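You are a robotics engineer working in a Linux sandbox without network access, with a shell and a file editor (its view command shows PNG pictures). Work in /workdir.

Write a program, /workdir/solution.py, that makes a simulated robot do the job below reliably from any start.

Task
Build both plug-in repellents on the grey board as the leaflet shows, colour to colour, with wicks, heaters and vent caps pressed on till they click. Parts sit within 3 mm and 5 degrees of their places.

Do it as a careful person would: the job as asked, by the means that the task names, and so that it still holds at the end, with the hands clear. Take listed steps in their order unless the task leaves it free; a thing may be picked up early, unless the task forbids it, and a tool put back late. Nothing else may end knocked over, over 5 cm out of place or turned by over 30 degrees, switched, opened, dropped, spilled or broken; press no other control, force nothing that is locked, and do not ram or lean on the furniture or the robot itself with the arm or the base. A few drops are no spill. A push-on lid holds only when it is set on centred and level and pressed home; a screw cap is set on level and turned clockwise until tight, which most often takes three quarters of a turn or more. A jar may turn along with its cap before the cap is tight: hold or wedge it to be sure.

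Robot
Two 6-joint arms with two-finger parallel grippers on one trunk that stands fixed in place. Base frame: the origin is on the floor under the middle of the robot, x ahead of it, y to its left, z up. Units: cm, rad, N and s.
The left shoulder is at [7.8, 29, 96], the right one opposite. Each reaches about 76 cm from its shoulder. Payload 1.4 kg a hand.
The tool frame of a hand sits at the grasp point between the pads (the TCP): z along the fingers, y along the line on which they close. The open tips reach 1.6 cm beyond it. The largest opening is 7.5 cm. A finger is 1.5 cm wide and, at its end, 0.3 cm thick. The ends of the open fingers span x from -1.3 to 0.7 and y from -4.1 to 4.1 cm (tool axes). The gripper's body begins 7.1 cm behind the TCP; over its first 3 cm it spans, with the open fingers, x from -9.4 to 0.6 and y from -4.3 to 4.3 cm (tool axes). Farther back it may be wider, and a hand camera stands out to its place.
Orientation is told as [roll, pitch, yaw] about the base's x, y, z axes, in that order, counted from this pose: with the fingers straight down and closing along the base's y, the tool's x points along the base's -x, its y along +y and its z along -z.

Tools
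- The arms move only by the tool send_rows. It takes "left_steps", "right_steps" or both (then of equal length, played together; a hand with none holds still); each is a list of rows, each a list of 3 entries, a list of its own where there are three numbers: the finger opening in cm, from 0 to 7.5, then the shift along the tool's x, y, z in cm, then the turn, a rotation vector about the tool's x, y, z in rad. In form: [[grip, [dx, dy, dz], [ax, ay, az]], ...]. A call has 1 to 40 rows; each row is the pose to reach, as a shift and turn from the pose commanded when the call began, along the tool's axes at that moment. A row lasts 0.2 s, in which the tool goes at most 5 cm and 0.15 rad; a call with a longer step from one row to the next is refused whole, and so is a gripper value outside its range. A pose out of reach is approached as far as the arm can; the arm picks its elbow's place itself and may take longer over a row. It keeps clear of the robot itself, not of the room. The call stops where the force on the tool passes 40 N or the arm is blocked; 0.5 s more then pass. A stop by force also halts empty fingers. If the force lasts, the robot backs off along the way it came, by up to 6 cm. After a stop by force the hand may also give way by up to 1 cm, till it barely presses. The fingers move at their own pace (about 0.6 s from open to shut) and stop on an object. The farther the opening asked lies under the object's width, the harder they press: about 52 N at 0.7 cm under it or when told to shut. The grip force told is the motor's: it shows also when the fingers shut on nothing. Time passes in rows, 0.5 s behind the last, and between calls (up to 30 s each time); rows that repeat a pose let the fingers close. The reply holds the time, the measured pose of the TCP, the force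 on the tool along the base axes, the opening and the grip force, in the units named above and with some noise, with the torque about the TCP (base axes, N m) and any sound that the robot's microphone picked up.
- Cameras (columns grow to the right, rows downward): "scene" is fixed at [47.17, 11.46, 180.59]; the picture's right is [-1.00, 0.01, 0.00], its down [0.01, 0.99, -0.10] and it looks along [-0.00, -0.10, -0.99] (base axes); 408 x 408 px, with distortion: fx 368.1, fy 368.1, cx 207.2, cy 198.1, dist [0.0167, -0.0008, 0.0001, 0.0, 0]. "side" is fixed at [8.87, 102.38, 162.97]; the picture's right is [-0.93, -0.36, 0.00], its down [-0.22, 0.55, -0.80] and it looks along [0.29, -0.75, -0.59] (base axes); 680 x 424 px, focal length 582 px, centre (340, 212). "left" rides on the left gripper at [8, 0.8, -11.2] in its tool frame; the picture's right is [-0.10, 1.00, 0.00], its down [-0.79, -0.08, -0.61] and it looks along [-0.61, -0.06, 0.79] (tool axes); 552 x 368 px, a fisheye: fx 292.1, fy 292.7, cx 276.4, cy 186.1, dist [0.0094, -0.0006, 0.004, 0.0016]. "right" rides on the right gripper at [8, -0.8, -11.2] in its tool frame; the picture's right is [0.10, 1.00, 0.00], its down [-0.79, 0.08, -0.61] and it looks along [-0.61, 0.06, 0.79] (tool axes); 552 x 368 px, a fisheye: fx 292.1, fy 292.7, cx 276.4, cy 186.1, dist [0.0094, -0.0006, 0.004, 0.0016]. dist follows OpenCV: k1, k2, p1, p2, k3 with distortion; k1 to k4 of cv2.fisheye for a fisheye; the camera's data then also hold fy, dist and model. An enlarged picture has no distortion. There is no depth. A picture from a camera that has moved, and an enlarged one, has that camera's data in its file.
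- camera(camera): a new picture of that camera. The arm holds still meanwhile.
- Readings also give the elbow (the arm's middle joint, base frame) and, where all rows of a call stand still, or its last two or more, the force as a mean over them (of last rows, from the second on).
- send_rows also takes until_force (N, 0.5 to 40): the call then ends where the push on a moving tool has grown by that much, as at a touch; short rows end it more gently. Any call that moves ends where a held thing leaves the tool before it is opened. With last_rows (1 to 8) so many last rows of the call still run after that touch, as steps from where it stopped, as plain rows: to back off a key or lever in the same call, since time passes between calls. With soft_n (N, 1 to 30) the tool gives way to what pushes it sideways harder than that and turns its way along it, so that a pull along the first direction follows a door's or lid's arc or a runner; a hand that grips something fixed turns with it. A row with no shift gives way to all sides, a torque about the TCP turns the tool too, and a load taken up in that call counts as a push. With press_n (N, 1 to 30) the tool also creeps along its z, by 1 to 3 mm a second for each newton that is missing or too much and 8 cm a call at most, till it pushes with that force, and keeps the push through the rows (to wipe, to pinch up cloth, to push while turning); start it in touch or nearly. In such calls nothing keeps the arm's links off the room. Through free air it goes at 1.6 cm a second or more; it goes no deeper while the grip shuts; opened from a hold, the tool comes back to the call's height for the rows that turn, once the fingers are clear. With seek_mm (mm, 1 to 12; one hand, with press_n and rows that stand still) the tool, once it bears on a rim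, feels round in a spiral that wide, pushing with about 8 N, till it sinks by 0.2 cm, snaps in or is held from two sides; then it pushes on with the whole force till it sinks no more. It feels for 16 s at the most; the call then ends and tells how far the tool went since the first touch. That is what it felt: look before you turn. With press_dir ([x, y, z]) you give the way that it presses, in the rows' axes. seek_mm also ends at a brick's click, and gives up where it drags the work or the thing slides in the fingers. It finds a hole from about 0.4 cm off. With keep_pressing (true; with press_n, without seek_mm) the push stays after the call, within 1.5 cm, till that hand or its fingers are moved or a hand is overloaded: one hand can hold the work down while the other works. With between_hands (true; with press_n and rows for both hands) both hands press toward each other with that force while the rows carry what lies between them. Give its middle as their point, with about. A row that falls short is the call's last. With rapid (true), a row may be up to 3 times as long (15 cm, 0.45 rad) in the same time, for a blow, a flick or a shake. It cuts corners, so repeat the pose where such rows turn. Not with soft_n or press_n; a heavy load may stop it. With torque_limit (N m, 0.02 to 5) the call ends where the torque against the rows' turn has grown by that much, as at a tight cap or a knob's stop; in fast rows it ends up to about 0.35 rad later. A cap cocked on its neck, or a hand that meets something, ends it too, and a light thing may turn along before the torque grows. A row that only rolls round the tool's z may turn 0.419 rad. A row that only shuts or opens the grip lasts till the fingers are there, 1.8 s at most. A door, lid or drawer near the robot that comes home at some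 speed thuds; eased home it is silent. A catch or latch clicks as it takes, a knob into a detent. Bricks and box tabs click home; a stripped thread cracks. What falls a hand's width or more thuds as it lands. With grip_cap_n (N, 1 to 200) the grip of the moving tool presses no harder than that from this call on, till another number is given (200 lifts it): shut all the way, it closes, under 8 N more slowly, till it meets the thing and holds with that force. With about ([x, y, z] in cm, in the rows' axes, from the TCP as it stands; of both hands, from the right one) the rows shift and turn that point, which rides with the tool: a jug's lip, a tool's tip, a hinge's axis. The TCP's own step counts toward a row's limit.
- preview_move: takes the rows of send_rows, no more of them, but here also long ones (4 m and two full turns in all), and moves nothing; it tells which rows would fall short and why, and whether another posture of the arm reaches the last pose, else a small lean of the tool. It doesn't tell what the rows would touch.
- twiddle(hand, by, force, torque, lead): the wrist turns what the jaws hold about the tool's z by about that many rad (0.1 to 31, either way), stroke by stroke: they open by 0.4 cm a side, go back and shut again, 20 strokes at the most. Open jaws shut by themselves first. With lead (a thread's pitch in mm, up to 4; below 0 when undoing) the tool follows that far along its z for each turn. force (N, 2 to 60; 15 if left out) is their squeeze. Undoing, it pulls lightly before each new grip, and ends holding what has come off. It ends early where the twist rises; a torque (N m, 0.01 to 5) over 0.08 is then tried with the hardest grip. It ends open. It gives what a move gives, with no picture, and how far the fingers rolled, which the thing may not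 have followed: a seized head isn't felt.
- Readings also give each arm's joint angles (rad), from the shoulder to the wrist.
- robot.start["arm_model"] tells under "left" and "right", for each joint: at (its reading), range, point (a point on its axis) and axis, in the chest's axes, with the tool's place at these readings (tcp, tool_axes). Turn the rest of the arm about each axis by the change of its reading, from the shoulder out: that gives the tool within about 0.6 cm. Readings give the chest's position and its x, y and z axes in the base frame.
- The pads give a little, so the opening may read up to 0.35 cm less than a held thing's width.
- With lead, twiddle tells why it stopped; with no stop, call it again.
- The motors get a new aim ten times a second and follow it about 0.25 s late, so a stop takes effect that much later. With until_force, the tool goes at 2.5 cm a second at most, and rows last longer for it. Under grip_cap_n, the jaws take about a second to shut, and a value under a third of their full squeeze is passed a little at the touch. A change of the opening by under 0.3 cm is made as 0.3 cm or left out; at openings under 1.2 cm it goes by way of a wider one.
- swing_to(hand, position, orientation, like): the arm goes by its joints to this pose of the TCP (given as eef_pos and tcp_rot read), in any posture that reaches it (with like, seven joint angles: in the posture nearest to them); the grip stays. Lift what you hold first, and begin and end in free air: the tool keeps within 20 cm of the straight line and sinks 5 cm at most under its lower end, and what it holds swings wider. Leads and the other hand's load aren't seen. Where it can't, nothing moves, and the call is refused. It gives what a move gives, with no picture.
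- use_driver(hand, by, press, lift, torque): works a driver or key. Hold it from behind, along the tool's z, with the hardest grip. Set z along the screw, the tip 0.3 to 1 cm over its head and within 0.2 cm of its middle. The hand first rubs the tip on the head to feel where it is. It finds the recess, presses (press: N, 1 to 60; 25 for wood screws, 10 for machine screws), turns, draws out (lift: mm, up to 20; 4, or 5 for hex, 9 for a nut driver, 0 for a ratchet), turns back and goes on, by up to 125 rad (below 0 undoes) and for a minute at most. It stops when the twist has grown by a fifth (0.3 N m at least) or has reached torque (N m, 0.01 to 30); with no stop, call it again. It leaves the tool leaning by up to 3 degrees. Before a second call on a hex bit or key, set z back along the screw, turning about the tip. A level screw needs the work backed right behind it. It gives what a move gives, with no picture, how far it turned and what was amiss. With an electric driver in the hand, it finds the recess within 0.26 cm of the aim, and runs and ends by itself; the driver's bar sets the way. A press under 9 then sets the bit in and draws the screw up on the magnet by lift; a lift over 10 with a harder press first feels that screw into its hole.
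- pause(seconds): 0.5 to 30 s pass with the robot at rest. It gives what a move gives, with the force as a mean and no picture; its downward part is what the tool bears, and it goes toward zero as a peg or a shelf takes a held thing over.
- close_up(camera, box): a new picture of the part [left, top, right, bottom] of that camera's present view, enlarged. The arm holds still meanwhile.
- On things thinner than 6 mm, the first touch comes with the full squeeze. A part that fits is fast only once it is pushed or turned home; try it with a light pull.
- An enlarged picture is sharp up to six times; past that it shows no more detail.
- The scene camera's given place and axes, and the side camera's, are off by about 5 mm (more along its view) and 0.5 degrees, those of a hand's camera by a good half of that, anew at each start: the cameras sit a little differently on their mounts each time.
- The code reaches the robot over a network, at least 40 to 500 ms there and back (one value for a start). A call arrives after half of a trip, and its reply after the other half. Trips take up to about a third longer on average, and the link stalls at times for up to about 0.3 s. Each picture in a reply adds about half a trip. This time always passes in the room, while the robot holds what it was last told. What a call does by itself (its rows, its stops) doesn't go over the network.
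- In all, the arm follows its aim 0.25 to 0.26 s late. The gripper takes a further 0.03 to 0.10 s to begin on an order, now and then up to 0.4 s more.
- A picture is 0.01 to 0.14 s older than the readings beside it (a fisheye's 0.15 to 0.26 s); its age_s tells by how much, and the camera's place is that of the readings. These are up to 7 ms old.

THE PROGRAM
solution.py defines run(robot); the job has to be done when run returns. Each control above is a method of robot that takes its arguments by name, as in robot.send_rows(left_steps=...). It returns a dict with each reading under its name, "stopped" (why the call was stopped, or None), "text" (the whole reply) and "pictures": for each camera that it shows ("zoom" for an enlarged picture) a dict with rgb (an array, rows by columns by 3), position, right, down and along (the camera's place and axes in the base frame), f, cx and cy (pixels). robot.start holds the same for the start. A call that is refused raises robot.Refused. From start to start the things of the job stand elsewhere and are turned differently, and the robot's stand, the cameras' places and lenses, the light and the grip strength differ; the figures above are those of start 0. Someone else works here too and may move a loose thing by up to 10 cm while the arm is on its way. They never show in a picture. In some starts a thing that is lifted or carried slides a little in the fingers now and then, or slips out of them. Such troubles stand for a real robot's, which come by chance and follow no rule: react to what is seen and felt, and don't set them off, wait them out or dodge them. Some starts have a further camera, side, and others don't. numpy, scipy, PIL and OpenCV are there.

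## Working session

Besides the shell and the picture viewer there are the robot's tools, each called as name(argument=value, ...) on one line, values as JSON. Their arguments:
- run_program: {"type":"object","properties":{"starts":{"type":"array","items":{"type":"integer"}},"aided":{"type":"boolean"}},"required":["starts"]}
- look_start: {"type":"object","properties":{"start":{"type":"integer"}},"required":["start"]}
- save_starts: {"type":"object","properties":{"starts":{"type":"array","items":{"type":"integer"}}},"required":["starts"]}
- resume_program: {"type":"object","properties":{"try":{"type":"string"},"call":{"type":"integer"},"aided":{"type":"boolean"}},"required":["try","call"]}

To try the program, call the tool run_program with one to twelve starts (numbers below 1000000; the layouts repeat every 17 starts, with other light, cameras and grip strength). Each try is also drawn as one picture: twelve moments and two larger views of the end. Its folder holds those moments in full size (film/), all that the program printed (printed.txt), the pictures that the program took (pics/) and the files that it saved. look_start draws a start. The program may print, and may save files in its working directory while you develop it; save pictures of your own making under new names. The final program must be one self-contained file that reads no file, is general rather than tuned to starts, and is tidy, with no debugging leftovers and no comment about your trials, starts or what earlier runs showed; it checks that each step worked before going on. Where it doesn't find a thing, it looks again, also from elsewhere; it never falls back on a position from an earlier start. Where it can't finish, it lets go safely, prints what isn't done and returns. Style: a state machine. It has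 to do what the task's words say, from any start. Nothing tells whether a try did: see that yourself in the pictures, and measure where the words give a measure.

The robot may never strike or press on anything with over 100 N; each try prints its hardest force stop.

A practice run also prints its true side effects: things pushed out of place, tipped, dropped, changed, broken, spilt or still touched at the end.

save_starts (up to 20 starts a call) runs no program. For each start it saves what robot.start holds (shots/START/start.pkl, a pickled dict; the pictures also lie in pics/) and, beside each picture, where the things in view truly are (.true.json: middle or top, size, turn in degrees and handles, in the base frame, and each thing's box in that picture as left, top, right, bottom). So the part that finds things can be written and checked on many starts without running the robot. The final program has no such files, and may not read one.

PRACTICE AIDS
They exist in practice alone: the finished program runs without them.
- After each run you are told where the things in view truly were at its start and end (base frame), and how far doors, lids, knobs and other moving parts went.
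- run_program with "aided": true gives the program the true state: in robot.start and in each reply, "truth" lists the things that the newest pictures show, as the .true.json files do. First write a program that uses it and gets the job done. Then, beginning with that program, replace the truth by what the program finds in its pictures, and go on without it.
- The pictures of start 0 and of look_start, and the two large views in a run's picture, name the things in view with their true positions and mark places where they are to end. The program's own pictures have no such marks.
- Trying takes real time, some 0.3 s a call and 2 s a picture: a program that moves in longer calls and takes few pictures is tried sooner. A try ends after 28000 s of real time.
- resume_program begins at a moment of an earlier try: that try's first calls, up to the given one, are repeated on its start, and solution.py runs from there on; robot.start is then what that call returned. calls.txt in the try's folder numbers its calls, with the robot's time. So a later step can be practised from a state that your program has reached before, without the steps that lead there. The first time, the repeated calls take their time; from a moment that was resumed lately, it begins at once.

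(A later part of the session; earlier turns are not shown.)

```bash
cd /workdir && cat runs/017_start4/notes.txt | cut -c1-200 | head -230
```

```text
[0 0s] state survey
[4 10s] confirm board 0.84 0.96 [53.59  1.84 77.2 ]
[4 10s] confirm leaflet 0.7 0.94 [72.44  4.72 87.25]
[5 10s] confirm block 0.76 0.86 [ 45.95 -17.26  76.35]
[6 10s] confirm block 0.74 0.93 [44.05 21.84 76.35]
[7 10s] confirm heater 0.9 0.9 [46.93 20.51 79.7 ]
[8 10s] confirm heater 0.85 0.77 [ 49.09 -16.72  79.7 ]
[9 10s] confirm cap 0.96 0.9 [50.73 33.32 74.85]
[10 10s] confirm cap 0.97 0.82 [37.33 -7.42 74.85]
[11 10s] confirm bottle 0.87 0.71 [60.8  33.24 76.7 ]
[12 10s] confirm bottle 0.88 0.69 [ 59.47 -15.49  76.7 ]
[13 10s] confirm wick 0.95 0.9 [39.32 41.07 75.15]
[14 10s] confirm wick 0.95 0.9 [38.25  5.33 75.15]
[14 10s] state choose
[14 10s] choose ('bottle', 'orange') [60.8  33.24 76.7 ] [0.5, 1.6, 0.9, 0.7] ('left', 3.6, True)
[14 10s] state fetch
[16 30s] mount 0.75 [ 0.31 -0.08 -0.05]
[17 30s] sight bottle [0.68] [0.93 0.5  0.61] [ 0.37 -3.    0.03]
[17 30s]   arm left [-0.62 -0.46 -0.54] [-0.37  3.   -0.  ] q [0.07 0.93 1.09 0.67 0.03 0.05]
[19 33s] down None [ 0.03 -0.   -0.08] [-0.6  0.5  1. ]
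[20 35s] gripped 3.38 26.6 [ 0.02 -0.05  0.11]
[21 36s] state carry
[22 40s] state insert
[23 40s] sight board [0.91] [-0.75 -0.87 -0.03] [-1.82  1.31 -2.58]
[23 40s]   arm left [-0.3   0.02 -0.4 ] [1.39 1.68 2.63] q [-0.53  0.74  1.32  0.69 -0.32 -0.67]
[24 40s] held 0.59 [-0.22 -0.02  0.24] [ 0.42  0.59 -0.21]
[24 40s] align [-0.39  0.67  6.93] 0.77
[28 44s] sight board [0.84] [ 0.04 -0.08  0.15] [-0.08 -0.18 -0.  ]
[28 44s]   arm left [-0.34  0.09 -0.53] [1.47 1.85 2.63] q [-0.53  0.8   1.42  0.54 -0.3  -0.68]
[29 44s] held 0.57 [ 0.   -0.   -0.01] [-0.04  0.    0.08]
[29 44s] align [0.03 0.01 1.82] 0.05
[30 47s] lowered None [0.02 0.03 0.26] [-0.3  0.3  0.8]
[32 49s] state verify
[33 49s] sight board [0.84] [0.05 0.08 0.01] [-0.03  0.03  0.07]
[33 49s]   arm left [-0.38  0.02 -0.54] [1.5  1.82 2.56] q [-0.53  0.76  1.39  0.6  -0.3  -0.68]
[34 49s] seated 0.71 [ 0.02 -0.11  0.09] [ 0.   -0.05  0.  ] 0.11
[34 49s] state glance
[35 49s] state choose
[35 49s] choose ('bottle', 'blue') [ 59.47 -15.49  76.7 ] [0.7] ('right', 3.6, True)
[35 49s] state fetch
[38 63s] mount 0.48 [0. 0. 0.]
[39 63s] sight bottle [0.65] [-0.05  0.19 -0.11] [-2.33  1.6   0.01]
[39 63s]   arm right [-0.12 -0.44  0.06] [ 2.33 -1.6  -0.  ] q [ 0.24  0.99  0.99  0.76 -0.19 -0.42]
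[41 66s] down None [ 0.07 -0.01  0.03] [-2.  -0.2  0.3]
[42 68s] gripped 3.36 27.1 [-0.04 -0.16 -0.04]
[43 70s] state carry
[44 72s] state insert
[45 72s] sight board [0.82] [0.43 0.06 0.25] [ 0.11 -1.1  -1.07]
[45 72s]   arm right [-0.29 -0.5  -0.15] [ 2.23 -0.48  1.05] q [0.55 0.94 0.97 0.84 0.17 0.29]
[46 72s] held 0.31 [-0.09  0.05  0.19] [-0.32  1.64 -0.41]
[46 72s] align [-0.14 -0.25  6.54] 0.29
[50 76s] sight board [0.77] [0.04 0.13 0.05] [ 0.01 -0.08 -0.04]
[50 76s]   arm right [-0.32 -0.64 -0.2 ] [ 2.22 -0.39  1.08] q [0.54 0.97 1.11 0.65 0.17 0.29]
[51 76s] held 0.31 [-0.09  0.04  0.19] [ 0.09  1.93 -0.92]
[51 76s] align [ 0.11 -0.    1.83] 0.12
[52 79s] lowered stopped in row 5 (right hand): the force on the tool changed by as much as was asked; the commanded pose now lies on the row's line, as far along as the tool got [-0.04 -0.08  1.  ] [
[54 80s] sight board [0.76] [-0.03  0.1   0.07] [ 0.05 -0.01  0.13]
[54 80s]   arm right [-0.31 -0.74 -0.26] [ 2.18 -0.39  0.95] q [0.54 0.97 1.11 0.64 0.17 0.29]
[55 80s] held 0.31 [-0.1   0.04  0.19] [-0.07  1.27 -0.64]
[55 80s] align [0.19 0.02 1.45] 0.2
[57 82s] sight board [0.8] [-0.13  0.15 -0.  ] [ 0.01 -0.02  0.14]
[57 82s]   arm right [-0.19 -0.88 -0.26] [ 2.16 -0.37  0.82] q [0.55 0.97 1.11 0.65 0.17 0.29]
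[58 82s] held 0.32 [-0.12  0.04  0.21] [-0.41  0.76 -0.15]
[58 82s] align [0.13 0.12 1.96] 0.17
[61 84s] sight board [0.78] [ 0.04 -0.22 -0.11] [-0.03  0.14 -0.14]
[61 84s]   arm right [-0.22 -0.67 -0.15] [ 2.2  -0.51  0.96] q [0.55 0.97 1.1  0.66 0.18 0.29]
[62 84s] held 0.31 [-0.1   0.05  0.18] [-0.03  1.35 -0.82]
[62 84s] align [-0.05 -0.06  2.02] 0.09
[63 87s] lowered None [-0.04 -0.07  0.03] [-1.1 -1.3  2.3]
[65 90s] state verify
[66 90s] mount 0.53 [0. 0. 0.]
[67 90s] sight board [0.73] [0.04 0.03 0.14] [ 0.03 -0.14  0.01]
[67 90s]   arm right [-0.25 -0.69 -0.28] [ 2.16 -0.37  0.94] q [0.55 0.97 1.05 0.72 0.18 0.29]
[68 90s] seated 0.64 [-0.12 -0.1   0.06] [0.12 0.05 0.  ] 0.16
[68 90s] state glance
[69 90s] state choose
[69 90s] choose ('wick', 'blue') [38.25  5.33 75.15] [3.9, 1.5, 6.0, 1.8] ('right', 2.3, True)
[69 90s] state fetch
[71 98s] mount 0.76 [-0.17 -0.12  0.41]
[72 98s] sight wick [0.92, 0.74] [0.71 0.36 0.82] [-0.45 -0.77  1.8 ]
[72 98s]   arm right [-0.87 -1.1  -1.07] [2.61 0.4  0.93] q [ 1.14  1.11  0.98  1.19  0.59 -1.38]
[75 102s] down None [-0.03 -0.06 -0.17] [-1.6 -0.6  1.8]
[76 104s] gripped 2.21 26.6 [-0.   -0.05  0.13]
[77 105s] state carry
[78 111s] state insert
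[79 111s] sight board [0.7] [-0.1  -0.11 -1.48] [ 1.51  1.4  -1.28]
[79 111s]   arm right [-0.94 -0.71  0.51] [ 1.09 -0.96  2.23] q [ 0.58  0.53  1.82 -0.18  0.2   0.07]
[80 111s] held 0.64 [ 0.04 -0.01  0.29] [ 0.45 -5.03 -1.46]
[80 111s] support 0.63 [ 0.1 -0.   0. ]
[80 111s] align [-0.44  0.69  8.1 ] 0.82
[84 115s] sight board [0.78] [-0.08 -0.11  0.03] [-0.24 -0.04  0.19]
[84 115s]   arm right [-0.88 -0.63  0.46] [ 1.33 -0.92  2.03] q [ 0.54  0.6   1.76 -0.08  0.12  0.12]
[85 115s] held 0.66 [-0.05  0.01  0.05] [-0.08 -3.31  0.14]
[85 115s] support 0.68 [-0.01  0.02  0.  ]
[85 115s] align [-0.12  0.41  5.16] 0.43
[88 118s] sight board [0.76] [-0.04 -0.05 -0.01] [-0.16 -0.03  0.08]
[88 118s]   arm right [-0.84 -0.6   0.45] [ 1.49 -0.9   1.95] q [0.54 0.61 1.69 0.03 0.12 0.12]
[89 118s] held 0.79 [ 0.11 -0.01 -0.13] [-0.04 -3.12  0.21]
[89 118s] support 0.73 [-0.   -0.01  0.  ]
[89 118s] align [-0.03  0.11  5.14] 0.3
[91 120s] sight board [0.78] [-0.03 -0.02  0.04] [-0.16 -0.06  0.08]
[91 120s]   arm right [-0.81 -0.61  0.39] [ 1.65 -0.84  1.87] q [0.54 0.65 1.59 0.15 0.12 0.12]
[92 120s] held 0.73 [ 0.01 -0.   -0.02] [-0.   -0.03  0.05]
[92 120s] support 0.72 [-0.01 -0.01  0.  ]
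[92 120s] align [-0.02  0.09  5.15] 0.09
[93 123s] lowered None [-0.12 -0.09  0.99] [-0.6  0.6  0.2]
[95 126s] state press
[97 128s] sight board [0.79] [-0.28 -0.17  0.15] [-0.72 -0.2   0.93]
[97 128s]   arm right [-0.59 -0.55  0.17] [ 2.37 -0.67  0.93] q [ 0.5   1.02  0.77  0.98 -0.12 -0.31]
[98 128s] seated 0.79 [-0.09  0.13  0.41] [ 2.3  -3.33 -0.  ] 0.35
[104 138s] touch [-0.13 -0.02  0.23] [-0.65 -0.47  6.31] [52.46 -4.18 83.5 ]
[105 140s] push 17 [-0.18 -0.74 15.12] [52.32 -4.25 83.27] False
[106 142s] push 28 [-0.23 -0.7  25.77] [52.02 -4.56 82.76] False
[107 144s] push 36 [ 1.2   0.36 31.74] [51.84 -4.78 82.16] False
[108 146s] eased [0.01 0.06 0.25] [-1.8 -0.5  5.6]
[109 147s] state verify
[110 147s] sight board [0.84] [-0.1   0.22  0.19] [ 0.   -0.2   0.28]
[110 147s]   arm right [-0.49 -0.77 -0.01] [ 2.36 -0.48  0.64] q [ 0.5   1.01  0.76  1.02 -0.11 -0.34]
[111 147s] seated 0.8 [0.1  0.12 0.51] [ 0.42 -5.28  0.  ] 0.58
[111 147s] state press
[113 151s] sight board [0.77] [ 0.02 -0.16  0.03] [-0.1  -0.29  0.06]
[113 151s]   arm right [-0.46 -0.63 -0.04] [ 2.47 -0.18  0.57] q [0.56 1.05 0.67 1.13 0.3  0.69]
[114 151s] seated 0.86 [0.05 0.15 0.67] [ 0.86 -5.79 -0.  ] 0.62
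[121 162s] touch [-0.16 -0.01 -0.05] [-1.08 -0.33  5.98] [52.17 -4.14 83.47]
[122 164s] push 17 [ 0.1  -0.01 17.44] [51.95 -4.09 83.18] False
[123 166s] push 28 [-0.57 -0.49 25.46] [51.65 -4.29 82.77] False
[124 168s] push 36 [ 0.05 -0.78 31.05] [51.39 -4.36 82.14] False
[125 170s] eased [-0.    0.23 -0.02] [-4.1 -1.8  3.8]
[126 171s] state verify
[127 171s] sight board [0.78] [ 0.11 -0.08  0.04] [ 0.09 -0.09 -0.04]
[127 171s]   arm right [-0.56 -0.53 -0.07] [ 2.38 -0.09  0.61] q [0.56 1.06 0.67 1.13 0.32 0.7 ]
[128 171s] seated 0.87 [0.11 0.19 0.72] [-0.49 -5.68  0.  ] 0.55
[128 171s] state press
[130 175s] sight board [0.82] [-0.13 -0.04 -0.26] [-0.15  0.68  0.04]
[130 175s]   arm right [-0.56 -0.52  0.16] [ 2.53 -0.77  0.59] q [ 0.47  1.03  0.69  1.13 -0.33 -0.87]
[131 175s] seated 0.79 [0.24 0.24 0.74] [-1.22 -5.81 -0.  ] 0.55
[138 187s] touch [ 0.08  0.07 -0.78] [ 0.43 -0.14  2.34] [52.56 -4.3  82.8 ]
[139 189s]   HEARD snap
[139 189s] push 17 [-0.56 -1.21 20.04] [52.43 -4.39 82.36] True
[140 190s] eased [ 0.06  0.13 -0.87] [-3.1 -3.   3.7]
[141 192s] state verify
[142 192s] sight board [0.83] [-0.16  0.26  0.06] [-0.03 -0.03  0.28]
[142 192s]   arm right [-0.42 -0.78  0.1 ] [ 2.55 -0.75  0.31] q [ 0.46  1.05  0.75  1.08 -0.34 -0.87]
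[143 192s] seated 0.78 [ 0.16 -0.    0.04] [ 0.36 -0.44 -0.  ] 0.22
[143 192s] state glance
[144 192s] state choose
[144 192s] choose ('wick', 'orange') [39.32 41.07 75.15] [3.4] ('left', 2.3, True)
[144 192s] state fetch
[147 205s] sight wick [0.88, 0.5] [-0.17  0.74 -0.33] [ 0.63  0.24 -0.02]
[147 205s]   arm left [-0.24 -0.64 -0.18] [0.87 1.6  2.55] q [ 0.19  0.47  1.88  0.83 -0.42 -1.71]
[149 209s] down None [ 0.   -0.03  0.03] [0.1 0.  0.7]
[150 211s] gripped 2.21 27.2 [0.01 0.02 0.  ]
[151 212s] state carry
[152 220s] state insert
[153 220s] sight board [0.9] [-0.68 -0.63 -0.39] [-0.12  2.11  1.72]
[153 220s]   arm left [0.21 0.06 0.09] [ 0.96 -0.52  0.85] q [-0.83  0.95  1.42  0.66 -1.12  1.67]
[154 220s] held 0.75 [ 0.01 -0.    0.14] [ 0.01 -0.64 -0.  ]
[154 220s] support 0.56 [0.12 0.04 0.  ]
[154 220s] align [-0.75  0.64  6.62] 0.98
[157 224s] sight board [0.89] [-0.17 -0.21 -0.05] [-0.2   0.21 -0.25]
[157 224s]   arm left [0.32 0.22 0.14] [ 1.16 -0.73  1.1 ] q [-0.85  1.01  1.34  0.74 -1.11  1.62]
[158 224s] held 0.69 [-0.   -0.    0.01] [ 0.    0.1  -0.01]
[158 224s] support 0.61 [ 0.03  0.01 -0.  ]
[158 224s] align [-0.17  0.1   5.19] 0.2
[160 226s] sight board [0.9] [ 0.03 -0.03  0.04] [-0.13 -0.06 -0.02]
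[160 226s]   arm left [0.3  0.23 0.12] [ 1.29 -0.67  1.12] q [-0.85  1.01  1.34  0.74 -1.11  1.62]
[161 226s] held 0.68 [ 0. -0. -0.] [ 0.   -0.01  0.01]
[161 226s] support 0.61 [-0.03 -0.01 -0.  ]
[161 226s] align [-0.07  0.03  5.14] 0.07
[162 229s] lowered None [-0.01  0.06  1.15] [-0.4  0.7  0.6]
[164 232s] state press
[166 237s] sight board [0.78] [ 1.19 -0.15  0.6 ] [-0.98 -2.74 -1.53]
[166 237s]   arm left [-0.56  0.11 -0.21] [2.31 2.07 2.62] q [-0.48  1.01  0.75  1.18  0.03  0.06]
[167 237s] seated 0.84 [0.06 0.19 0.64] [3.98 4.05 0.  ] 0.5
[174 248s] touch [-0.07  0.09  0.02] [-0.81  0.25  4.79] [50.33  6.82 83.51]
[175 250s] push 17 [-0.13 -0.17 18.11] [50.23  6.88 83.23] False
[176 252s] push 28 [ 0.23 -0.4  26.66] [49.95  6.91 82.88] False
[177 254s] push 36 [ 1.29 -0.52 31.19] [49.8   7.1  82.31] False
[178 255s] eased [-0.07  0.1   0.03] [-2.   1.1  4.4]
[179 257s] state verify
[180 257s] sight board [0.86] [0.02 0.05 0.1 ] [ 0.22 -0.1  -0.09]
[180 257s]   arm left [-0.57  0.09 -0.32] [2.09 2.18 2.7 ] q [-0.47  0.96  0.83  1.09  0.04  0.09]
[181 257s] seated 0.83 [0.12 0.07 0.6 ] [5.27 2.35 0.  ] 0.59
[181 257s] state press
[183 261s] sight board [0.88] [-0.47  0.14 -0.1 ] [0.15 0.5  0.15]
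[183 261s]   arm left [-0.18 -0.02 -0.26] [1.94 1.69 2.56] q [-0.47  0.96  0.82  1.28 -0.24 -1.46]
[184 261s] seated 0.86 [0.17 0.07 0.68] [ 5.36  2.26 -0.  ] 0.56
[191 272s] touch [ 0.08 -0.03 -0.61] [ 1.1  -0.67  3.1 ] [50.31  6.97 82.92]
[192 274s] push 17 [-0.2   0.42 18.54] [50.19  6.9  82.58] False
[193 276s]   HEARD snap
[193 276s] push 28 [-0.07 -0.12 23.04] [50.03  7.11 82.18] True
[194 278s] eased [ 0.03 -0.17 -0.69] [2.1 0.7 3.3]
[195 279s] state verify
[196 279s] sight board [0.87] [ 0.01 -0.08  0.12] [-0.11 -0.   -0.03]
[196 279s]   arm left [-0.19  0.04 -0.37] [2.05 1.69 2.59] q [-0.47  0.95  0.88  1.25 -0.24 -1.47]
[197 279s] seated 0.86 [-0.05 -0.11 -0.  ] [-0.17  0.1  -0.  ] 0.12
[197 279s] state glance
[198 279s] state choose
[198 279s] choose ('heater', 'orange') [46.93 20.51 79.7 ] [0.9, 1.2] ('left', 3.48, True)
[198 279s] state fetch
[200 284s] sight heater [0.84] [0.63 0.49 0.13] [ 1.29 -1.35 -0.3 ]
[200 284s]   arm left [-0.67 -0.3  -0.51] [0.79 3.07 2.54] q [-0.2   0.46  1.75  0.47  0.15  0.23]
[202 288s] down None [-0.11 -0.07 -0.01] [-1.4  0.1 -0.3]
[203 289s] gripped 3.55 28.0 [0.05 0.03 0.01]
[204 291s] state carry
[205 293s] state insert
[206 293s] sight board [0.8] [-0.42 -0.31  0.05] [-0.51  1.05  0.04]
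[206 293s]   arm left [-0.43 -0.08 -0.48] [1.28 2.01 2.53] q [-0.46  0.86  1.04  0.8  -0.26 -0.56]
[207 293s] held 0.77 [ 0.01 -0.03  0.06] [-0.3   0.26 -0.46]
[207 293s] align [-0.06  0.33  4.64] 0.36
[211 297s] sight board [0.83] [ 0.   -0.02  0.04] [-0.01 -0.11 -0.18]
[211 297s]   arm left [-0.43 -0.06 -0.53] [1.29 2.13 2.71] q [-0.46  0.88  1.07  0.76 -0.25 -0.57]
[212 297s] held 0.77 [-0.   -0.01 -0.  ] [ 0.1  -0.03  0.23]
[212 297s] align [0.17 0.14 2.99] 0.25
[215 300s] sight board [0.84] [-0.03 -0.08  0.03] [ 0.   -0.01 -0.07]
[215 300s]   arm left [-0.41  0.02 -0.56] [1.29 2.14 2.78] q [-0.46  0.87  1.08  0.76 -0.26 -0.57]
[216 300s] held 0.76 [0.   0.01 0.  ] [-0.16  0.02 -0.25]
[216 300s] align [0.04 0.18 2.97] 0.2
[219 302s] sight board [0.84] [-0.01  0.03 -0.05] [ 0.02  0.03 -0.02]
[219 302s]   arm left [-0.4  -0.01 -0.51] [1.27 2.11 2.81] q [-0.46  0.86  1.09  0.75 -0.25 -0.57]
[220 302s] held 0.76 [0. 0. 0.] [-0.01  0.01 -0.1 ]
[220 302s] align [0.07 0.14 3.29] 0.18
[221 306s] lowered None [-0.07  0.12  0.03] [-2.5  0.2  2.8]
[223 308s] state press
[225 310s] sight board [0.89] [ 0.1   0.14 -0.06] [-0.2   0.05  0.14]
[225 310s]   arm left [-0.5  -0.19 -0.42] [1.47 2.06 2.67] q [-0.44  0.97  0.75  1.06 -0.19 -0.54]
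[226 310s] seated 0.92 [0.05 0.   0.05] [ 2.43  0.21 -0.24] 0.18
[232 318s] touch [-0.16  0.09 -0.  ] [-0.2  -0.18  5.1 ] [54.53  7.72 84.75]
[233 320s] push 17 [ 0.1  -1.06 18.47] [54.31  7.79 84.39] False
[234 322s]   HEARD snap
```

```bash
cd /workdir && ls -l --time-style=full-iso runs/017_start4/pics | head -60; head -30 runs/017_start4/calls.txt; ls -l --time-style=full-iso runs/017_start4/*.jpg | awk '{print $7,$9}' | head -40
```

```text
total 55412
-rw-r--r-- 1 agent agent    272 1970-01-01 00:00:00.000000000 +0000 000_left.json
-rw-r--r-- 1 agent agent 296799 1970-01-01 00:00:00.000000000 +0000 000_left.png
-rw-r--r-- 1 agent agent    271 1970-01-01 00:00:00.000000000 +0000 000_right.json
-rw-r--r-- 1 agent agent 298311 1970-01-01 00:00:00.000000000 +0000 000_right.png
-rw-r--r-- 1 agent agent    267 1970-01-01 00:00:00.000000000 +0000 000_scene.json
-rw-r--r-- 1 agent agent 246701 1970-01-01 00:00:00.000000000 +0000 000_scene.png
-rw-r--r-- 1 agent agent    194 1970-01-01 00:00:00.000000000 +0000 000_side.json
-rw-r--r-- 1 agent agent 449946 1970-01-01 00:00:00.000000000 +0000 000_side.png
-rw-r--r-- 1 agent agent    267 1970-01-01 00:00:00.000000000 +0000 004_scene.json
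-rw-r--r-- 1 agent agent 239937 1970-01-01 00:00:00.000000000 +0000 004_scene.png
-rw-r--r-- 1 agent agent    192 1970-01-01 00:00:00.000000000 +0000 005_zoom.json
-rw-r--r-- 1 agent agent 245240 1970-01-01 00:00:00.000000000 +0000 005_zoom.png
-rw-r--r-- 1 agent agent    194 1970-01-01 00:00:00.000000000 +0000 007_zoom.json
-rw-r--r-- 1 agent agent 224025 1970-01-01 00:00:00.000000000 +0000 007_zoom.png
-rw-r--r-- 1 agent agent    193 1970-01-01 00:00:00.000000000 +0000 008_zoom.json
-rw-r--r-- 1 agent agent 224823 1970-01-01 00:00:00.000000000 +0000 008_zoom.png
-rw-r--r-- 1 agent agent    193 1970-01-01 00:00:00.000000000 +0000 009_zoom.json
-rw-r--r-- 1 agent agent 221466 1970-01-01 00:00:00.000000000 +0000 009_zoom.png
-rw-r--r-- 1 agent agent    194 1970-01-01 00:00:00.000000000 +0000 010_zoom.json
-rw-r--r-- 1 agent agent 221112 1970-01-01 00:00:00.000000000 +0000 010_zoom.png
-rw-r--r-- 1 agent agent    193 1970-01-01 00:00:00.000000000 +0000 011_zoom.json
-rw-r--r-- 1 agent agent 206938 1970-01-01 00:00:00.000000000 +0000 011_zoom.png
-rw-r--r-- 1 agent agent    193 1970-01-01 00:00:00.000000000 +0000 012_zoom.json
-rw-r--r-- 1 agent agent 208661 1970-01-01 00:00:00.000000000 +0000 012_zoom.png
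-rw-r--r-- 1 agent agent    193 1970-01-01 00:00:00.000000000 +0000 013_zoom.json
-rw-r--r-- 1 agent agent 206575 1970-01-01 00:00:00.000000000 +0000 013_zoom.png
-rw-r--r-- 1 agent agent    194 1970-01-01 00:00:00.000000000 +0000 014_zoom.json
-rw-r--r-- 1 agent agent 221449 1970-01-01 00:00:00.000000000 +0000 014_zoom.png
-rw-r--r-- 1 agent agent    193 1970-01-01 00:00:00.000000000 +0000 015_zoom.json
-rw-r--r-- 1 agent agent 205293 1970-01-01 00:00:00.000000000 +0000 015_zoom.png
-rw-r--r-- 1 agent agent    193 1970-01-01 00:00:00.000000000 +0000 017_zoom.json
-rw-r--r-- 1 agent agent 210846 1970-01-01 00:00:00.000000000 +0000 017_zoom.png
-rw-r--r-- 1 agent agent    195 1970-01-01 00:00:00.000000000 +0000 020_zoom.json
-rw-r--r-- 1 agent agent 408472 1970-01-01 00:00:00.000000000 +0000 020_zoom.png
-rw-r--r-- 1 agent agent    195 1970-01-01 00:00:00.000000000 +0000 021_zoom.json
-rw-r--r-- 1 agent agent 407302 1970-01-01 00:00:00.000000000 +0000 021_zoom.png
-rw-r--r-- 1 agent agent    191 1970-01-01 00:00:00.000000000 +0000 028_zoom.json
-rw-r--r-- 1 agent agent 442006 1970-01-01 00:00:00.000000000 +0000 028_zoom.png
-rw-r--r-- 1 agent agent    193 1970-01-01 00:00:00.000000000 +0000 029_zoom.json
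-rw-r--r-- 1 agent agent 423885 1970-01-01 00:00:00.000000000 +0000 029_zoom.png
-rw-r--r-- 1 agent agent    190 1970-01-01 00:00:00.000000000 +0000 034_zoom.json
-rw-r--r-- 1 agent agent 436317 1970-01-01 00:00:00.000000000 +0000 034_zoom.png
-rw-r--r-- 1 agent agent    195 1970-01-01 00:00:00.000000000 +0000 035_zoom.json
-rw-r--r-- 1 agent agent 421188 1970-01-01 00:00:00.000000000 +0000 035_zoom.png
-rw-r--r-- 1 agent agent    194 1970-01-01 00:00:00.000000000 +0000 040_zoom.json
-rw-r--r-- 1 agent agent 439133 1970-01-01 00:00:00.000000000 +0000 040_zoom.png
-rw-r--r-- 1 agent agent    194 1970-01-01 00:00:00.000000000 +0000 041_zoom.json
-rw-r--r-- 1 agent agent 419278 1970-01-01 00:00:00.000000000 +0000 041_zoom.png
-rw-r--r-- 1 agent agent    267 1970-01-01 00:00:00.000000000 +0000 042_scene.json
-rw-r--r-- 1 agent agent 242074 1970-01-01 00:00:00.000000000 +0000 042_scene.png
-rw-r--r-- 1 agent agent    196 1970-01-01 00:00:00.000000000 +0000 047_zoom.json
-rw-r--r-- 1 agent agent 442169 1970-01-01 00:00:00.000000000 +0000 047_zoom.png
-rw-r--r-- 1 agent agent    197 1970-01-01 00:00:00.000000000 +0000 048_zoom.json
-rw-r--r-- 1 agent agent 424477 1970-01-01 00:00:00.000000000 +0000 048_zoom.png
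-rw-r--r-- 1 agent agent    194 1970-01-01 00:00:00.000000000 +0000 055_zoom.json
-rw-r--r-- 1 agent agent 432670 1970-01-01 00:00:00.000000000 +0000 055_zoom.png
-rw-r--r-- 1 agent agent    193 1970-01-01 00:00:00.000000000 +0000 056_zoom.json
-rw-r--r-- 1 agent agent 426432 1970-01-01 00:00:00.000000000 +0000 056_zoom.png
-rw-r--r-- 1 agent agent    196 1970-01-01 00:00:00.000000000 +0000 061_zoom.json
1 3.6 s send_rows
2 9.5 s send_rows
3 9.7 s camera
4 15.8 s close_up
5 17.5 s close_up
6 17.8 s close_up
7 18.4 s close_up
8 19.0 s close_up
9 19.4 s close_up
10 19.9 s close_up
11 20.3 s close_up
12 20.7 s close_up
13 22.6 s close_up
14 23.0 s close_up
15 29.6 s send_rows
16 29.8 s close_up
17 30.1 s close_up
18 31.8 s send_rows
19 33.1 s send_rows
20 34.7 s send_rows
21 36.4 s send_rows
22 39.5 s send_rows
23 39.7 s close_up
24 40.2 s close_up
25 42.2 s send_rows
26 43.2 s send_rows
27 44.1 s send_rows
28 44.3 s close_up
29 44.7 s close_up
30 46.8 s send_rows
02:58:46.091136106 runs/017_start4/fit017_001_bottle.jpg
02:59:23.280051840 runs/017_start4/fit023_002_board.jpg
02:59:27.665797698 runs/017_start4/fit024_003_bottle.jpg
02:59:49.153730358 runs/017_start4/fit028_004_board.jpg
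02:59:53.668315378 runs/017_start4/fit029_005_bottle.jpg
03:00:14.700947705 runs/017_start4/fit033_006_board.jpg
03:00:18.246122463 runs/017_start4/fit034_007_bottle.jpg
03:00:54.745822018 runs/017_start4/fit039_008_bottle.jpg
03:01:28.168778756 runs/017_start4/fit045_009_board.jpg
03:01:32.072903063 runs/017_start4/fit046_010_bottle.jpg
03:01:53.341166905 runs/017_start4/fit050_011_board.jpg
03:01:57.318488258 runs/017_start4/fit051_012_bottle.jpg
03:02:16.182863774 runs/017_start4/fit054_013_board.jpg
03:02:20.242832792 runs/017_start4/fit055_014_bottle.jpg
03:02:28.624630482 runs/017_start4/fit057_015_board.jpg
03:02:32.979131813 runs/017_start4/fit058_016_bottle.jpg
03:02:45.588487891 runs/017_start4/fit061_017_board.jpg
03:02:49.426873302 runs/017_start4/fit062_018_bottle.jpg
03:03:12.560426024 runs/017_start4/fit067_019_board.jpg
03:03:15.432714772 runs/017_start4/fit068_020_bottle.jpg
03:03:39.302801440 runs/017_start4/fit072_021_wick.jpg
03:03:39.389344294 runs/017_start4/fit072_022_wick.jpg
03:04:36.537740862 runs/017_start4/fit079_023_board.jpg
03:04:40.662036542 runs/017_start4/fit080_024_wick.jpg
03:04:40.725103089 runs/017_start4/fit080_025_bottle.jpg
03:05:00.665015540 runs/017_start4/fit084_026_board.jpg
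03:05:04.553741886 runs/017_start4/fit085_027_wick.jpg
03:05:04.641741889 runs/017_start4/fit085_028_bottle.jpg
03:05:17.539480834 runs/017_start4/fit088_029_board.jpg
03:05:21.087726413 runs/017_start4/fit089_030_wick.jpg
03:05:21.184172777 runs/017_start4/fit089_031_bottle.jpg
03:05:28.649742766 runs/017_start4/fit091_032_board.jpg
03:05:33.066736509 runs/017_start4/fit092_033_wick.jpg
03:05:33.163420133 runs/017_start4/fit092_034_bottle.jpg
03:06:05.659580996 runs/017_start4/fit097_035_board.jpg
03:06:08.648843358 runs/017_start4/fit098_036_wick.jpg
03:07:30.541747221 runs/017_start4/fit110_037_board.jpg
03:07:33.643167222 runs/017_start4/fit111_038_wick.jpg
03:07:44.054882401 runs/017_start4/fit113_039_board.jpg
03:07:47.139938997 runs/017_start4/fit114_040_wick.jpg
```

```bash
cd /workdir && grep -h mount runs/01[67]*/notes.txt; ls runs/017_start4/pics/*.png | sed -n 24,50p | tr '\n' ' '; cat runs/017_start4/pics/047_zoom.json; cat tr.py mont.py; sed -n 1,45p runs/017_start4/log.txt | cut -c1-260
```

```text
[16 29s] mount 0.75 [ 0.31 -0.09 -0.04]
[16 29s] mount 0.82 [-0.11  0.13  0.04]
[16 30s] mount 0.75 [ 0.31 -0.08 -0.05]
[38 63s] mount 0.48 [0. 0. 0.]
[66 90s] mount 0.53 [0. 0. 0.]
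[71 98s] mount 0.76 [-0.17 -0.12  0.41]
[16 30s] mount 0.82 [-0.11  0.13  0.04]
[40 63s] mount 0.44 [0. 0. 0.]
[60 84s] mount 0.62 [ 0.06  0.01 -0.15]
runs/017_start4/pics/041_zoom.png runs/017_start4/pics/042_scene.png runs/017_start4/pics/047_zoom.png runs/017_start4/pics/048_zoom.png runs/017_start4/pics/055_zoom.png runs/017_start4/pics/056_zoom.png runs/017_start4/pics/061_zoom.png runs/017_start4/pics/062_zoom.png runs/017_start4/pics/065_zoom.png runs/017_start4/pics/066_zoom.png runs/017_start4/pics/069_zoom.png runs/017_start4/pics/070_zoom.png runs/017_start4/pics/073_zoom.png runs/017_start4/pics/074_zoom.png runs/017_start4/pics/079_zoom.png runs/017_start4/pics/080_zoom.png runs/017_start4/pics/081_zoom.png runs/017_start4/pics/082_scene.png runs/017_start4/pics/085_zoom.png runs/017_start4/pics/086_zoom.png runs/017_start4/pics/095_zoom.png runs/017_start4/pics/096_zoom.png runs/017_start4/pics/100_zoom.png runs/017_start4/pics/101_zoom.png runs/017_start4/pics/105_zoom.png runs/017_start4/pics/106_zoom.png runs/017_start4/pics/108_zoom.png {"position": [50.08, -24.08, 89.32], "right": [-0.7075, 0.7053, -0.0427], "down": [0.2924, 0.3474, 0.8909], "along": [0.6433, 0.6179, -0.4521], "f": 858.0, "cx": 297.2, "cy": 292.6, "age_s": 0.21}import json,glob,pickle
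def truth(s):
    out={}
    for f in glob.glob(f'/workdir/shots/{s}/pics/*.true.json'):
        for th in json.load(open(f))['things']:
            if 'size' in th: out[(th['name'],tuple(th['centre']))]=th
    return list(out.values())
def start(s): return pickle.load(open(f'/workdir/shots/{s}/start.pkl','rb'))
import sys
from PIL import Image, ImageDraw
def mont(files,out,cols=2,scale=1.0,labels=None):
    ims=[Image.open(f).convert('RGB') if isinstance(f,str) else Image.fromarray(f) for f in files]
    ims=[i.resize((int(i.width*scale),int(i.height*scale)),Image.LANCZOS) for i in ims]
    w=max(i.width for i in ims);h=max(i.height for i in ims)
    rows=(len(ims)+cols-1)//cols
    M=Image.new('RGB',(w*cols,h*rows))
    d=ImageDraw.Draw(M)
    for k,i in enumerate(ims):
        M.paste(i,((k%cols)*w,(k//cols)*h))
        l=labels[k] if labels else (files[k].split('/')[-1] if isinstance(files[k],str) else str(k))
        d.text(((k%cols)*w+3,(k//cols)*h+3),l,fill=(255,255,0))
    M.save(out)
if __name__=='__main__':
    mont(sys.argv[4:],sys.argv[1],int(sys.argv[2]),float(sys.argv[3]))
[1 3.6] l n15 g7.5 [ 19.52   5.02 -12.36] [-0.39 -0.4  -1.53] {} -> [  6.17  51.84 110.14] q[-1.56 -0.39  0.    1.67  1.34  1.57 -0.  ] F[-0.1  0.7  1. ] gap 7.5 0.0 {}
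[2 9.5] r n26 g7.5 [ 20.39 -43.79 -10.19] [ 0.4  -0.4   1.54] {} -> [  6.04 -51.73 110.16] q[-1.57 -0.38  0.    1.66  1.36  1.57  0.01] F[ 0.9  0.5 -1.2] gap 7.5 0.0 {}
[15 29.6] l n24 g5.4 [ 29.24 -54.54  14.83] [0.73 0.05 1.38] {} -> [60.38 33.71 83.05] q[-0.07  0.93  0.    1.09  0.67  1.54 -0.05] F[-2.3  0.   0.1] gap 5.4 0.0 {}
[18 31.8] l n4 g5.4 [1.15 0.04 4.15] [-0.   -0.05  0.02] {} -> [61.34 33.76 78.96] q[-0.07  0.97  0.    1.19  0.46  1.54 -0.07] F[ 0.6  0.1 -0.2] gap 5.4 0.1 {}
[19 33.1] l n3 g5.4 [ 0.69 -0.06  0.88] [-0.  0. -0.] {'until_force': 15} -> [61.2  33.7  77.77] q[-0.07  0.99  0.    1.21  0.43  1.54 -0.07] F[-0.6  0.5  1. ] gap 5.4 0.1 {}
[20 34.7] l n1 g0.0 [0. 0. 0.] [-0. -0. -0.] {'grip_cap_n': 30} -> [61.2  33.65 77.75] q[-0.07  0.99  0.    1.21  0.43  1.54 -0.07] F[0.16 0.24 0.45] gap 3.38 26.6 {}
[21 36.4] l n5 g0.0 [-2.69  0.04 -4.8 ] [ 0. -0. -0.] {} -> [61.08 33.59 82.87] q[-0.07  0.92  0.    1.14  0.58  1.54 -0.06] F[ 2.3  1.1 -0.4] gap 3.38 26.8 {}
[22 39.5] l n12 g0.0 [  7.53 -26.34  -7.42] [-0.09 -0.   -0.19] {} -> [50.84  7.09 85.88] q[0.53 0.74 0.   1.32 0.69 1.9  0.67] F[ 0.3 -0.9 -0.5] gap 3.38 26.1 {}
[25 42.2] l n5 g0.0 [ 2.97 -0.3   4.09] [ 0.01  0.01 -0.01] {} -> [50.49  6.94 80.72] q[0.53 0.8  0.   1.42 0.53 1.89 0.68] F[ 0.1 -0.3 -0.2] gap 3.38 26.4 {}
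[26 43.2] l n1 g0.0 [ 0.12 -0.23 -0.3 ] [ 0.01  0.01 -0.  ] {} -> [50.23  6.72 80.65] q[0.53 0.8  0.   1.43 0.53 1.89 0.68] F[ 2.1 -1.2 -1.9] gap 3.38 26.4 {}
[27 44.1] l n1 g0.0 [-0.17 -0.07 -0.22] [ 0.01  0.   -0.  ] {} -> [50.36  6.58 80.95] q[0.53 0.8  0.   1.42 0.54 1.87 0.68] F[-0.2  0.  -0.3] gap 3.38 26.3 {}
[30 46.8] l n5 g0.0 [0.95 0.05 1.79] [-0.  0.  0.] {'until_force': 8} -> [50.38  6.6  79.42] q[0.53 0.82 0.   1.44 0.49 1.87 0.68] F[-0.3  0.3  0.8] gap 3.38 26.0 {}
[31 47.9] l n1 g5.4 [0. 0. 0.] [-0.  0.  0.] {} -> [50.38  6.63 79.33] q[0.53 0.82 0.   1.44 0.48 1.87 0.68] F[ 0.1  -0.48  0.08] gap 5.4 0.0 {}
[32 49.2] l n3 g5.4 [-1.89 -0.13 -3.52] [-0. -0. -0.] {} -> [50.47  6.64 83.1 ] q[0.53 0.76 0.   1.39 0.59 1.87 0.68] F[-0.3  0.8 -0.7] gap 5.4 0.1 {}
[36 56.9] l n28 g5.4 [ 16.76  52.51 -41.47] [-0.68 -0.04 -1.19] {} -> [  5.71  51.63 109.94] q[-1.59 -0.39  0.    1.68  1.35  1.56 -0.02] F[-0.5  0.9  1.2] gap 5.4 0.1 {}
[37 63.0] r n27 g5.4 [45.14 52.96  6.41] [-1.05  0.03 -2.02] {} -> [ 58.76 -15.77  82.71] q[ 0.24  0.99  0.    0.99  0.76  1.38 -0.42] F[-1.4 -0.5  0.6] gap 5.4 0.1 {}
[40 65.1] r n4 g5.4 [1.13 0.07 4.39] [ 0.01  0.03 -0.01] {} -> [ 59.62 -15.06  78.15] q[ 0.25  1.11  0.    0.92  0.72  1.4  -0.43] F[0.1 0.2 1.3] gap 5.4 0.1 {}
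[41 66.2] r n2 g5.4 [0.62 0.04 0.71] [0.01 0.01 0.01] {'until_force': 15} -> [ 59.46 -15.23  77.28] q[ 0.25  1.13  0.    0.93  0.7   1.4  -0.42] F[-2.  -0.2  0.3] gap 5.4 0.1 {}
[42 67.8] r n1 g0.0 [0. 0. 0.] [-0.  0. -0.] {'grip_cap_n': 30} -> [ 59.51 -15.33  77.3 ] q[ 0.25  1.13  0.    0.94  0.7   1.41 -0.42] F[-0.51 -0.34  0.75] gap 3.36 27.1 {}
[43 69.5] r n5 g0.0 [-2.2  -0.08 -5.04] [-0. -0. -0.] {} -> [ 59.32 -15.36  82.33] q[ 0.25  1.07  0.    0.84  0.85  1.41 -0.42] F[-0.6  0.4 -0.7] gap 3.36 27.4 {}
[44 71.8] r n8 g0.0 [-3.46 13.25 -1.52] [ 0.22 -0.    0.44] {} -> [52.71 -3.37 85.22] q[0.55 0.94 0.   0.97 0.84 1.74 0.29] F[1.  0.5 0. ] gap 3.36 26.7 {}
[47 74.5] r n5 g0.0 [1.73 0.03 4.31] [-0.   -0.02  0.  ] {} -> [52.96 -3.32 80.75] q[0.55 0.97 0.   1.1  0.66 1.74 0.29] F[ 0.1 -0.2  0.6] gap 3.36 26.5 {}
[48 75.3] r n1 g0.0 [ 0.19 -0.15  0.12] [ 0.  0. -0.] {} -> [52.75 -3.56 80.34] q[0.55 0.97 0.   1.12 0.65 1.74 0.29] F[ 0.8  0.6 -0.5] gap 3.36 26.9 {}
[49 76.2] r n1 g0.0 [-0.21  0.03 -0.15] [-0. -0. -0.] {} -> [52.94 -3.44 80.53] q[0.55 0.97 0.   1.11 0.65 1.74 0.29] F[-1.1 -1.4 -0.5] gap 3.36 26.6 {}
[52 79.0] r n5 g0.0 [0.87 0.07 1.83] [ 0.  0. -0.] {'until_force': 8} -> [52.88 -3.56 79.71] q[0.54 0.99 0.   1.11 0.64 1.74 0.29] F[-2.5 -1.8 -0.8] gap 3.36 26.7 {'stopped': "stopped in row 5 (right hand): the force on the tool changed by as much as was asked
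[53 79.8] r n1 g0.0 [-0.44  0.04 -0.79] [-0.   -0.01  0.  ] {} -> [52.95 -3.46 80.21] q[0.55 0.97 0.   1.11 0.64 1.74 0.29] F[-1.   0.2 -1.2] gap 3.36 27.2 {}
[56 81.7] r n1 g0.0 [-0.18  0.18 -0.42] [ 0.  0. -0.] {} -> [52.91 -3.23 80.71] q[0.55 0.97 0.   1.11 0.65 1.74 0.29] F[-0.9 -1.  -0.4] gap 3.36 27.1 {}
[59 83.6] r n1 g0.0 [0.11 0.13 0.01] [ 0.    0.01 -0.  ] {} -> [52.9  -3.01 80.97] q[0.55 0.97 0.   1.09 0.66 1.75 0.29] F[-0.9 -0.8 -0.5] gap 3.36 26.8 {}
[60 84.5] r n1 g0.0 [ 0.26 -0.07  0.21] [0.   0.01 0.01] {} -> [52.81 -3.25 80.71] q[0.55 0.97 0.   1.09 0.67 1.75 0.29] F[ 0.6 -0.5  0. ] gap 3.36 26.5 {}
[63 87.2] r n5 g0.0 [0.94 0.09 2.  ] [-0. -0. -0.] {'until_force': 12} -> [52.7  -3.35 78.69] q[0.55 1.   0.   1.13 0.61 1.75 0.29] F[-1.1 -1.3  2.3] gap 3.36 27.2 {}
[64 88.2] r n1 g5.4 [0. 0. 0.] [-0.  0.  0.] {} -> [52.76 -3.35 78.59] q[0.55 1.   0.   1.13 0.61 1.75 0.29] F[-1.26 -0.83  0.68] gap 5.46 0.1 {}
[65 89.5] r n3 g5.4 [-1.7  -0.14 -3.62] [ 0. -0.  0.] {} -> [52.87 -3.18 82.07] q[0.55 0.97 0.   1.05 0.72 1.75 0.29] F[ 0.3  0.  -0.6] gap 5.46 0.1 {}
[70 97.6] r n22 g4.1 [11.89 13.15 -5.82] [ 0.16  0.49 -2.4 ] {} -> [37.08  6.91 82.43] q[ 1.14  1.1   0.    0.98  1.19  2.16 -1.38] F[ 0.1 -0.1  0.2] gap 4.14 0.0 {}
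[73 99.9] r n4 g4.1 [-2.16 -0.67  3.8 ] [ 0.02  0.02 -0.04] {} -> [37.62  7.1  78.08] q[ 1.14  1.18  0.    1.03  1.05  2.18 -1.44] F[-0.4  0.4  0.5] gap 4.14 0.1 {}
[74 101.1] r n3 g4.1 [-0.55 -0.21  0.84] [0. 0. 0.] {'until_force': 15} -> [37.67  7.19 76.87] q[ 1.14  1.21  0.    1.02  1.03  2.18 -1.44] F[-1.4 -0.4  1.3] gap 4.14 0.0 {}
[75 102.0] r n1 g4.1 [ 0.15 -0.07 -0.14] [0. 0. 0.] {'until_force': 15} -> [37.71  7.17 76.9 ] q[ 1.14  1.21  0.    1.02  1.03  2.18 -1.44] F[-1.6 -0.6  1.8] gap 4.14 0.1 {}
[76 103.7] r n1 g0.0 [0. 0. 0.] [-0.  0. -0.] {'grip_cap_n': 30} -> [37.83  7.24 76.96] q[ 1.14  1.21  0.    1.01  1.03  2.19 -1.44] F[-0.44  1.01  1.11] gap 2.21 26.6 {}
[77 105.4] r n5 g0.0 [ 3.21  0.19 -4.46] [-0.  0.  0.] {} -> [37.99  7.21 82.25] q[ 1.13  1.11  0.    0.98  1.16  2.19 -1.44] F[-1.  -0.7  0.1] gap 2.21 27.0 {}
[78 111.1] r n25 g0.0 [18.17  1.34  5.54] [ 0.46 -0.83  2.32] {} -> [52.77 -2.87 88.77] q[ 0.58  0.53  0.    1.82 -0.18  1.77  0.07] F[-2.2  0.1 -0.2] gap 2.21 26.7 {}
[81 113.4] r n4 g0.0 [ 2.4  -0.52  1.43] [-0.04  0.11  0.06] {} -> [52.79 -3.63 85.99] q[ 0.54  0.59  0.    1.75 -0.06  1.69  0.12] F[-0.1  0.   1.1] gap 2.18 27.2 {}
[82 114.3] r n1 g0.0 [-0.12  0.02  0.11] [-0.   -0.01  0.  ] {} -> [52.79 -3.66 85.8 ] q[ 0.54  0.59  0.    1.76 -0.08  1.69  0.12] F[-0.1  0.5  0.2] gap 2.18 27.0 {}
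[83 115.1] r n1 g0.0 [-0.27  0.06 -0.  ] [-0. -0. -0.] {} -> [52.99 -3.54 86.01] q[ 0.54  0.6   0.    1.76 -0.08  1.69  0.12] F[-0.6  0.   0.8] gap 2.18 27.1 {}
[86 116.9] r n1 g0.0 [-0.01  0.02 -0.14] [ 0.01  0.06 -0.01] {} -> [52.99 -3.41 86.37] q[0.54 0.61 0.   1.68 0.04 1.69 0.12] F[-1.5 -1.4  0.2] gap 2.18 27.0 {}
[87 117.8] r n1 g0.0 [ 0.3  -0.13  0.06] [0.   0.01 0.  ] {} -> [52.92 -3.56 86.04] q[0.54 0.61 0.   1.68 0.04 1.69 0.12] F[0.5 0.7 0.5] gap 2.18 27.3 {}
[90 119.6] r n1 g0.0 [-0.21  0.04  0.08] [ 0.01  0.06 -0.  ] {} -> [53.16 -3.46 86.14] q[0.54 0.65 0.   1.59 0.15 1.68 0.12] F[-1.9 -0.3 -0.3] gap 2.18 27.1 {}
```

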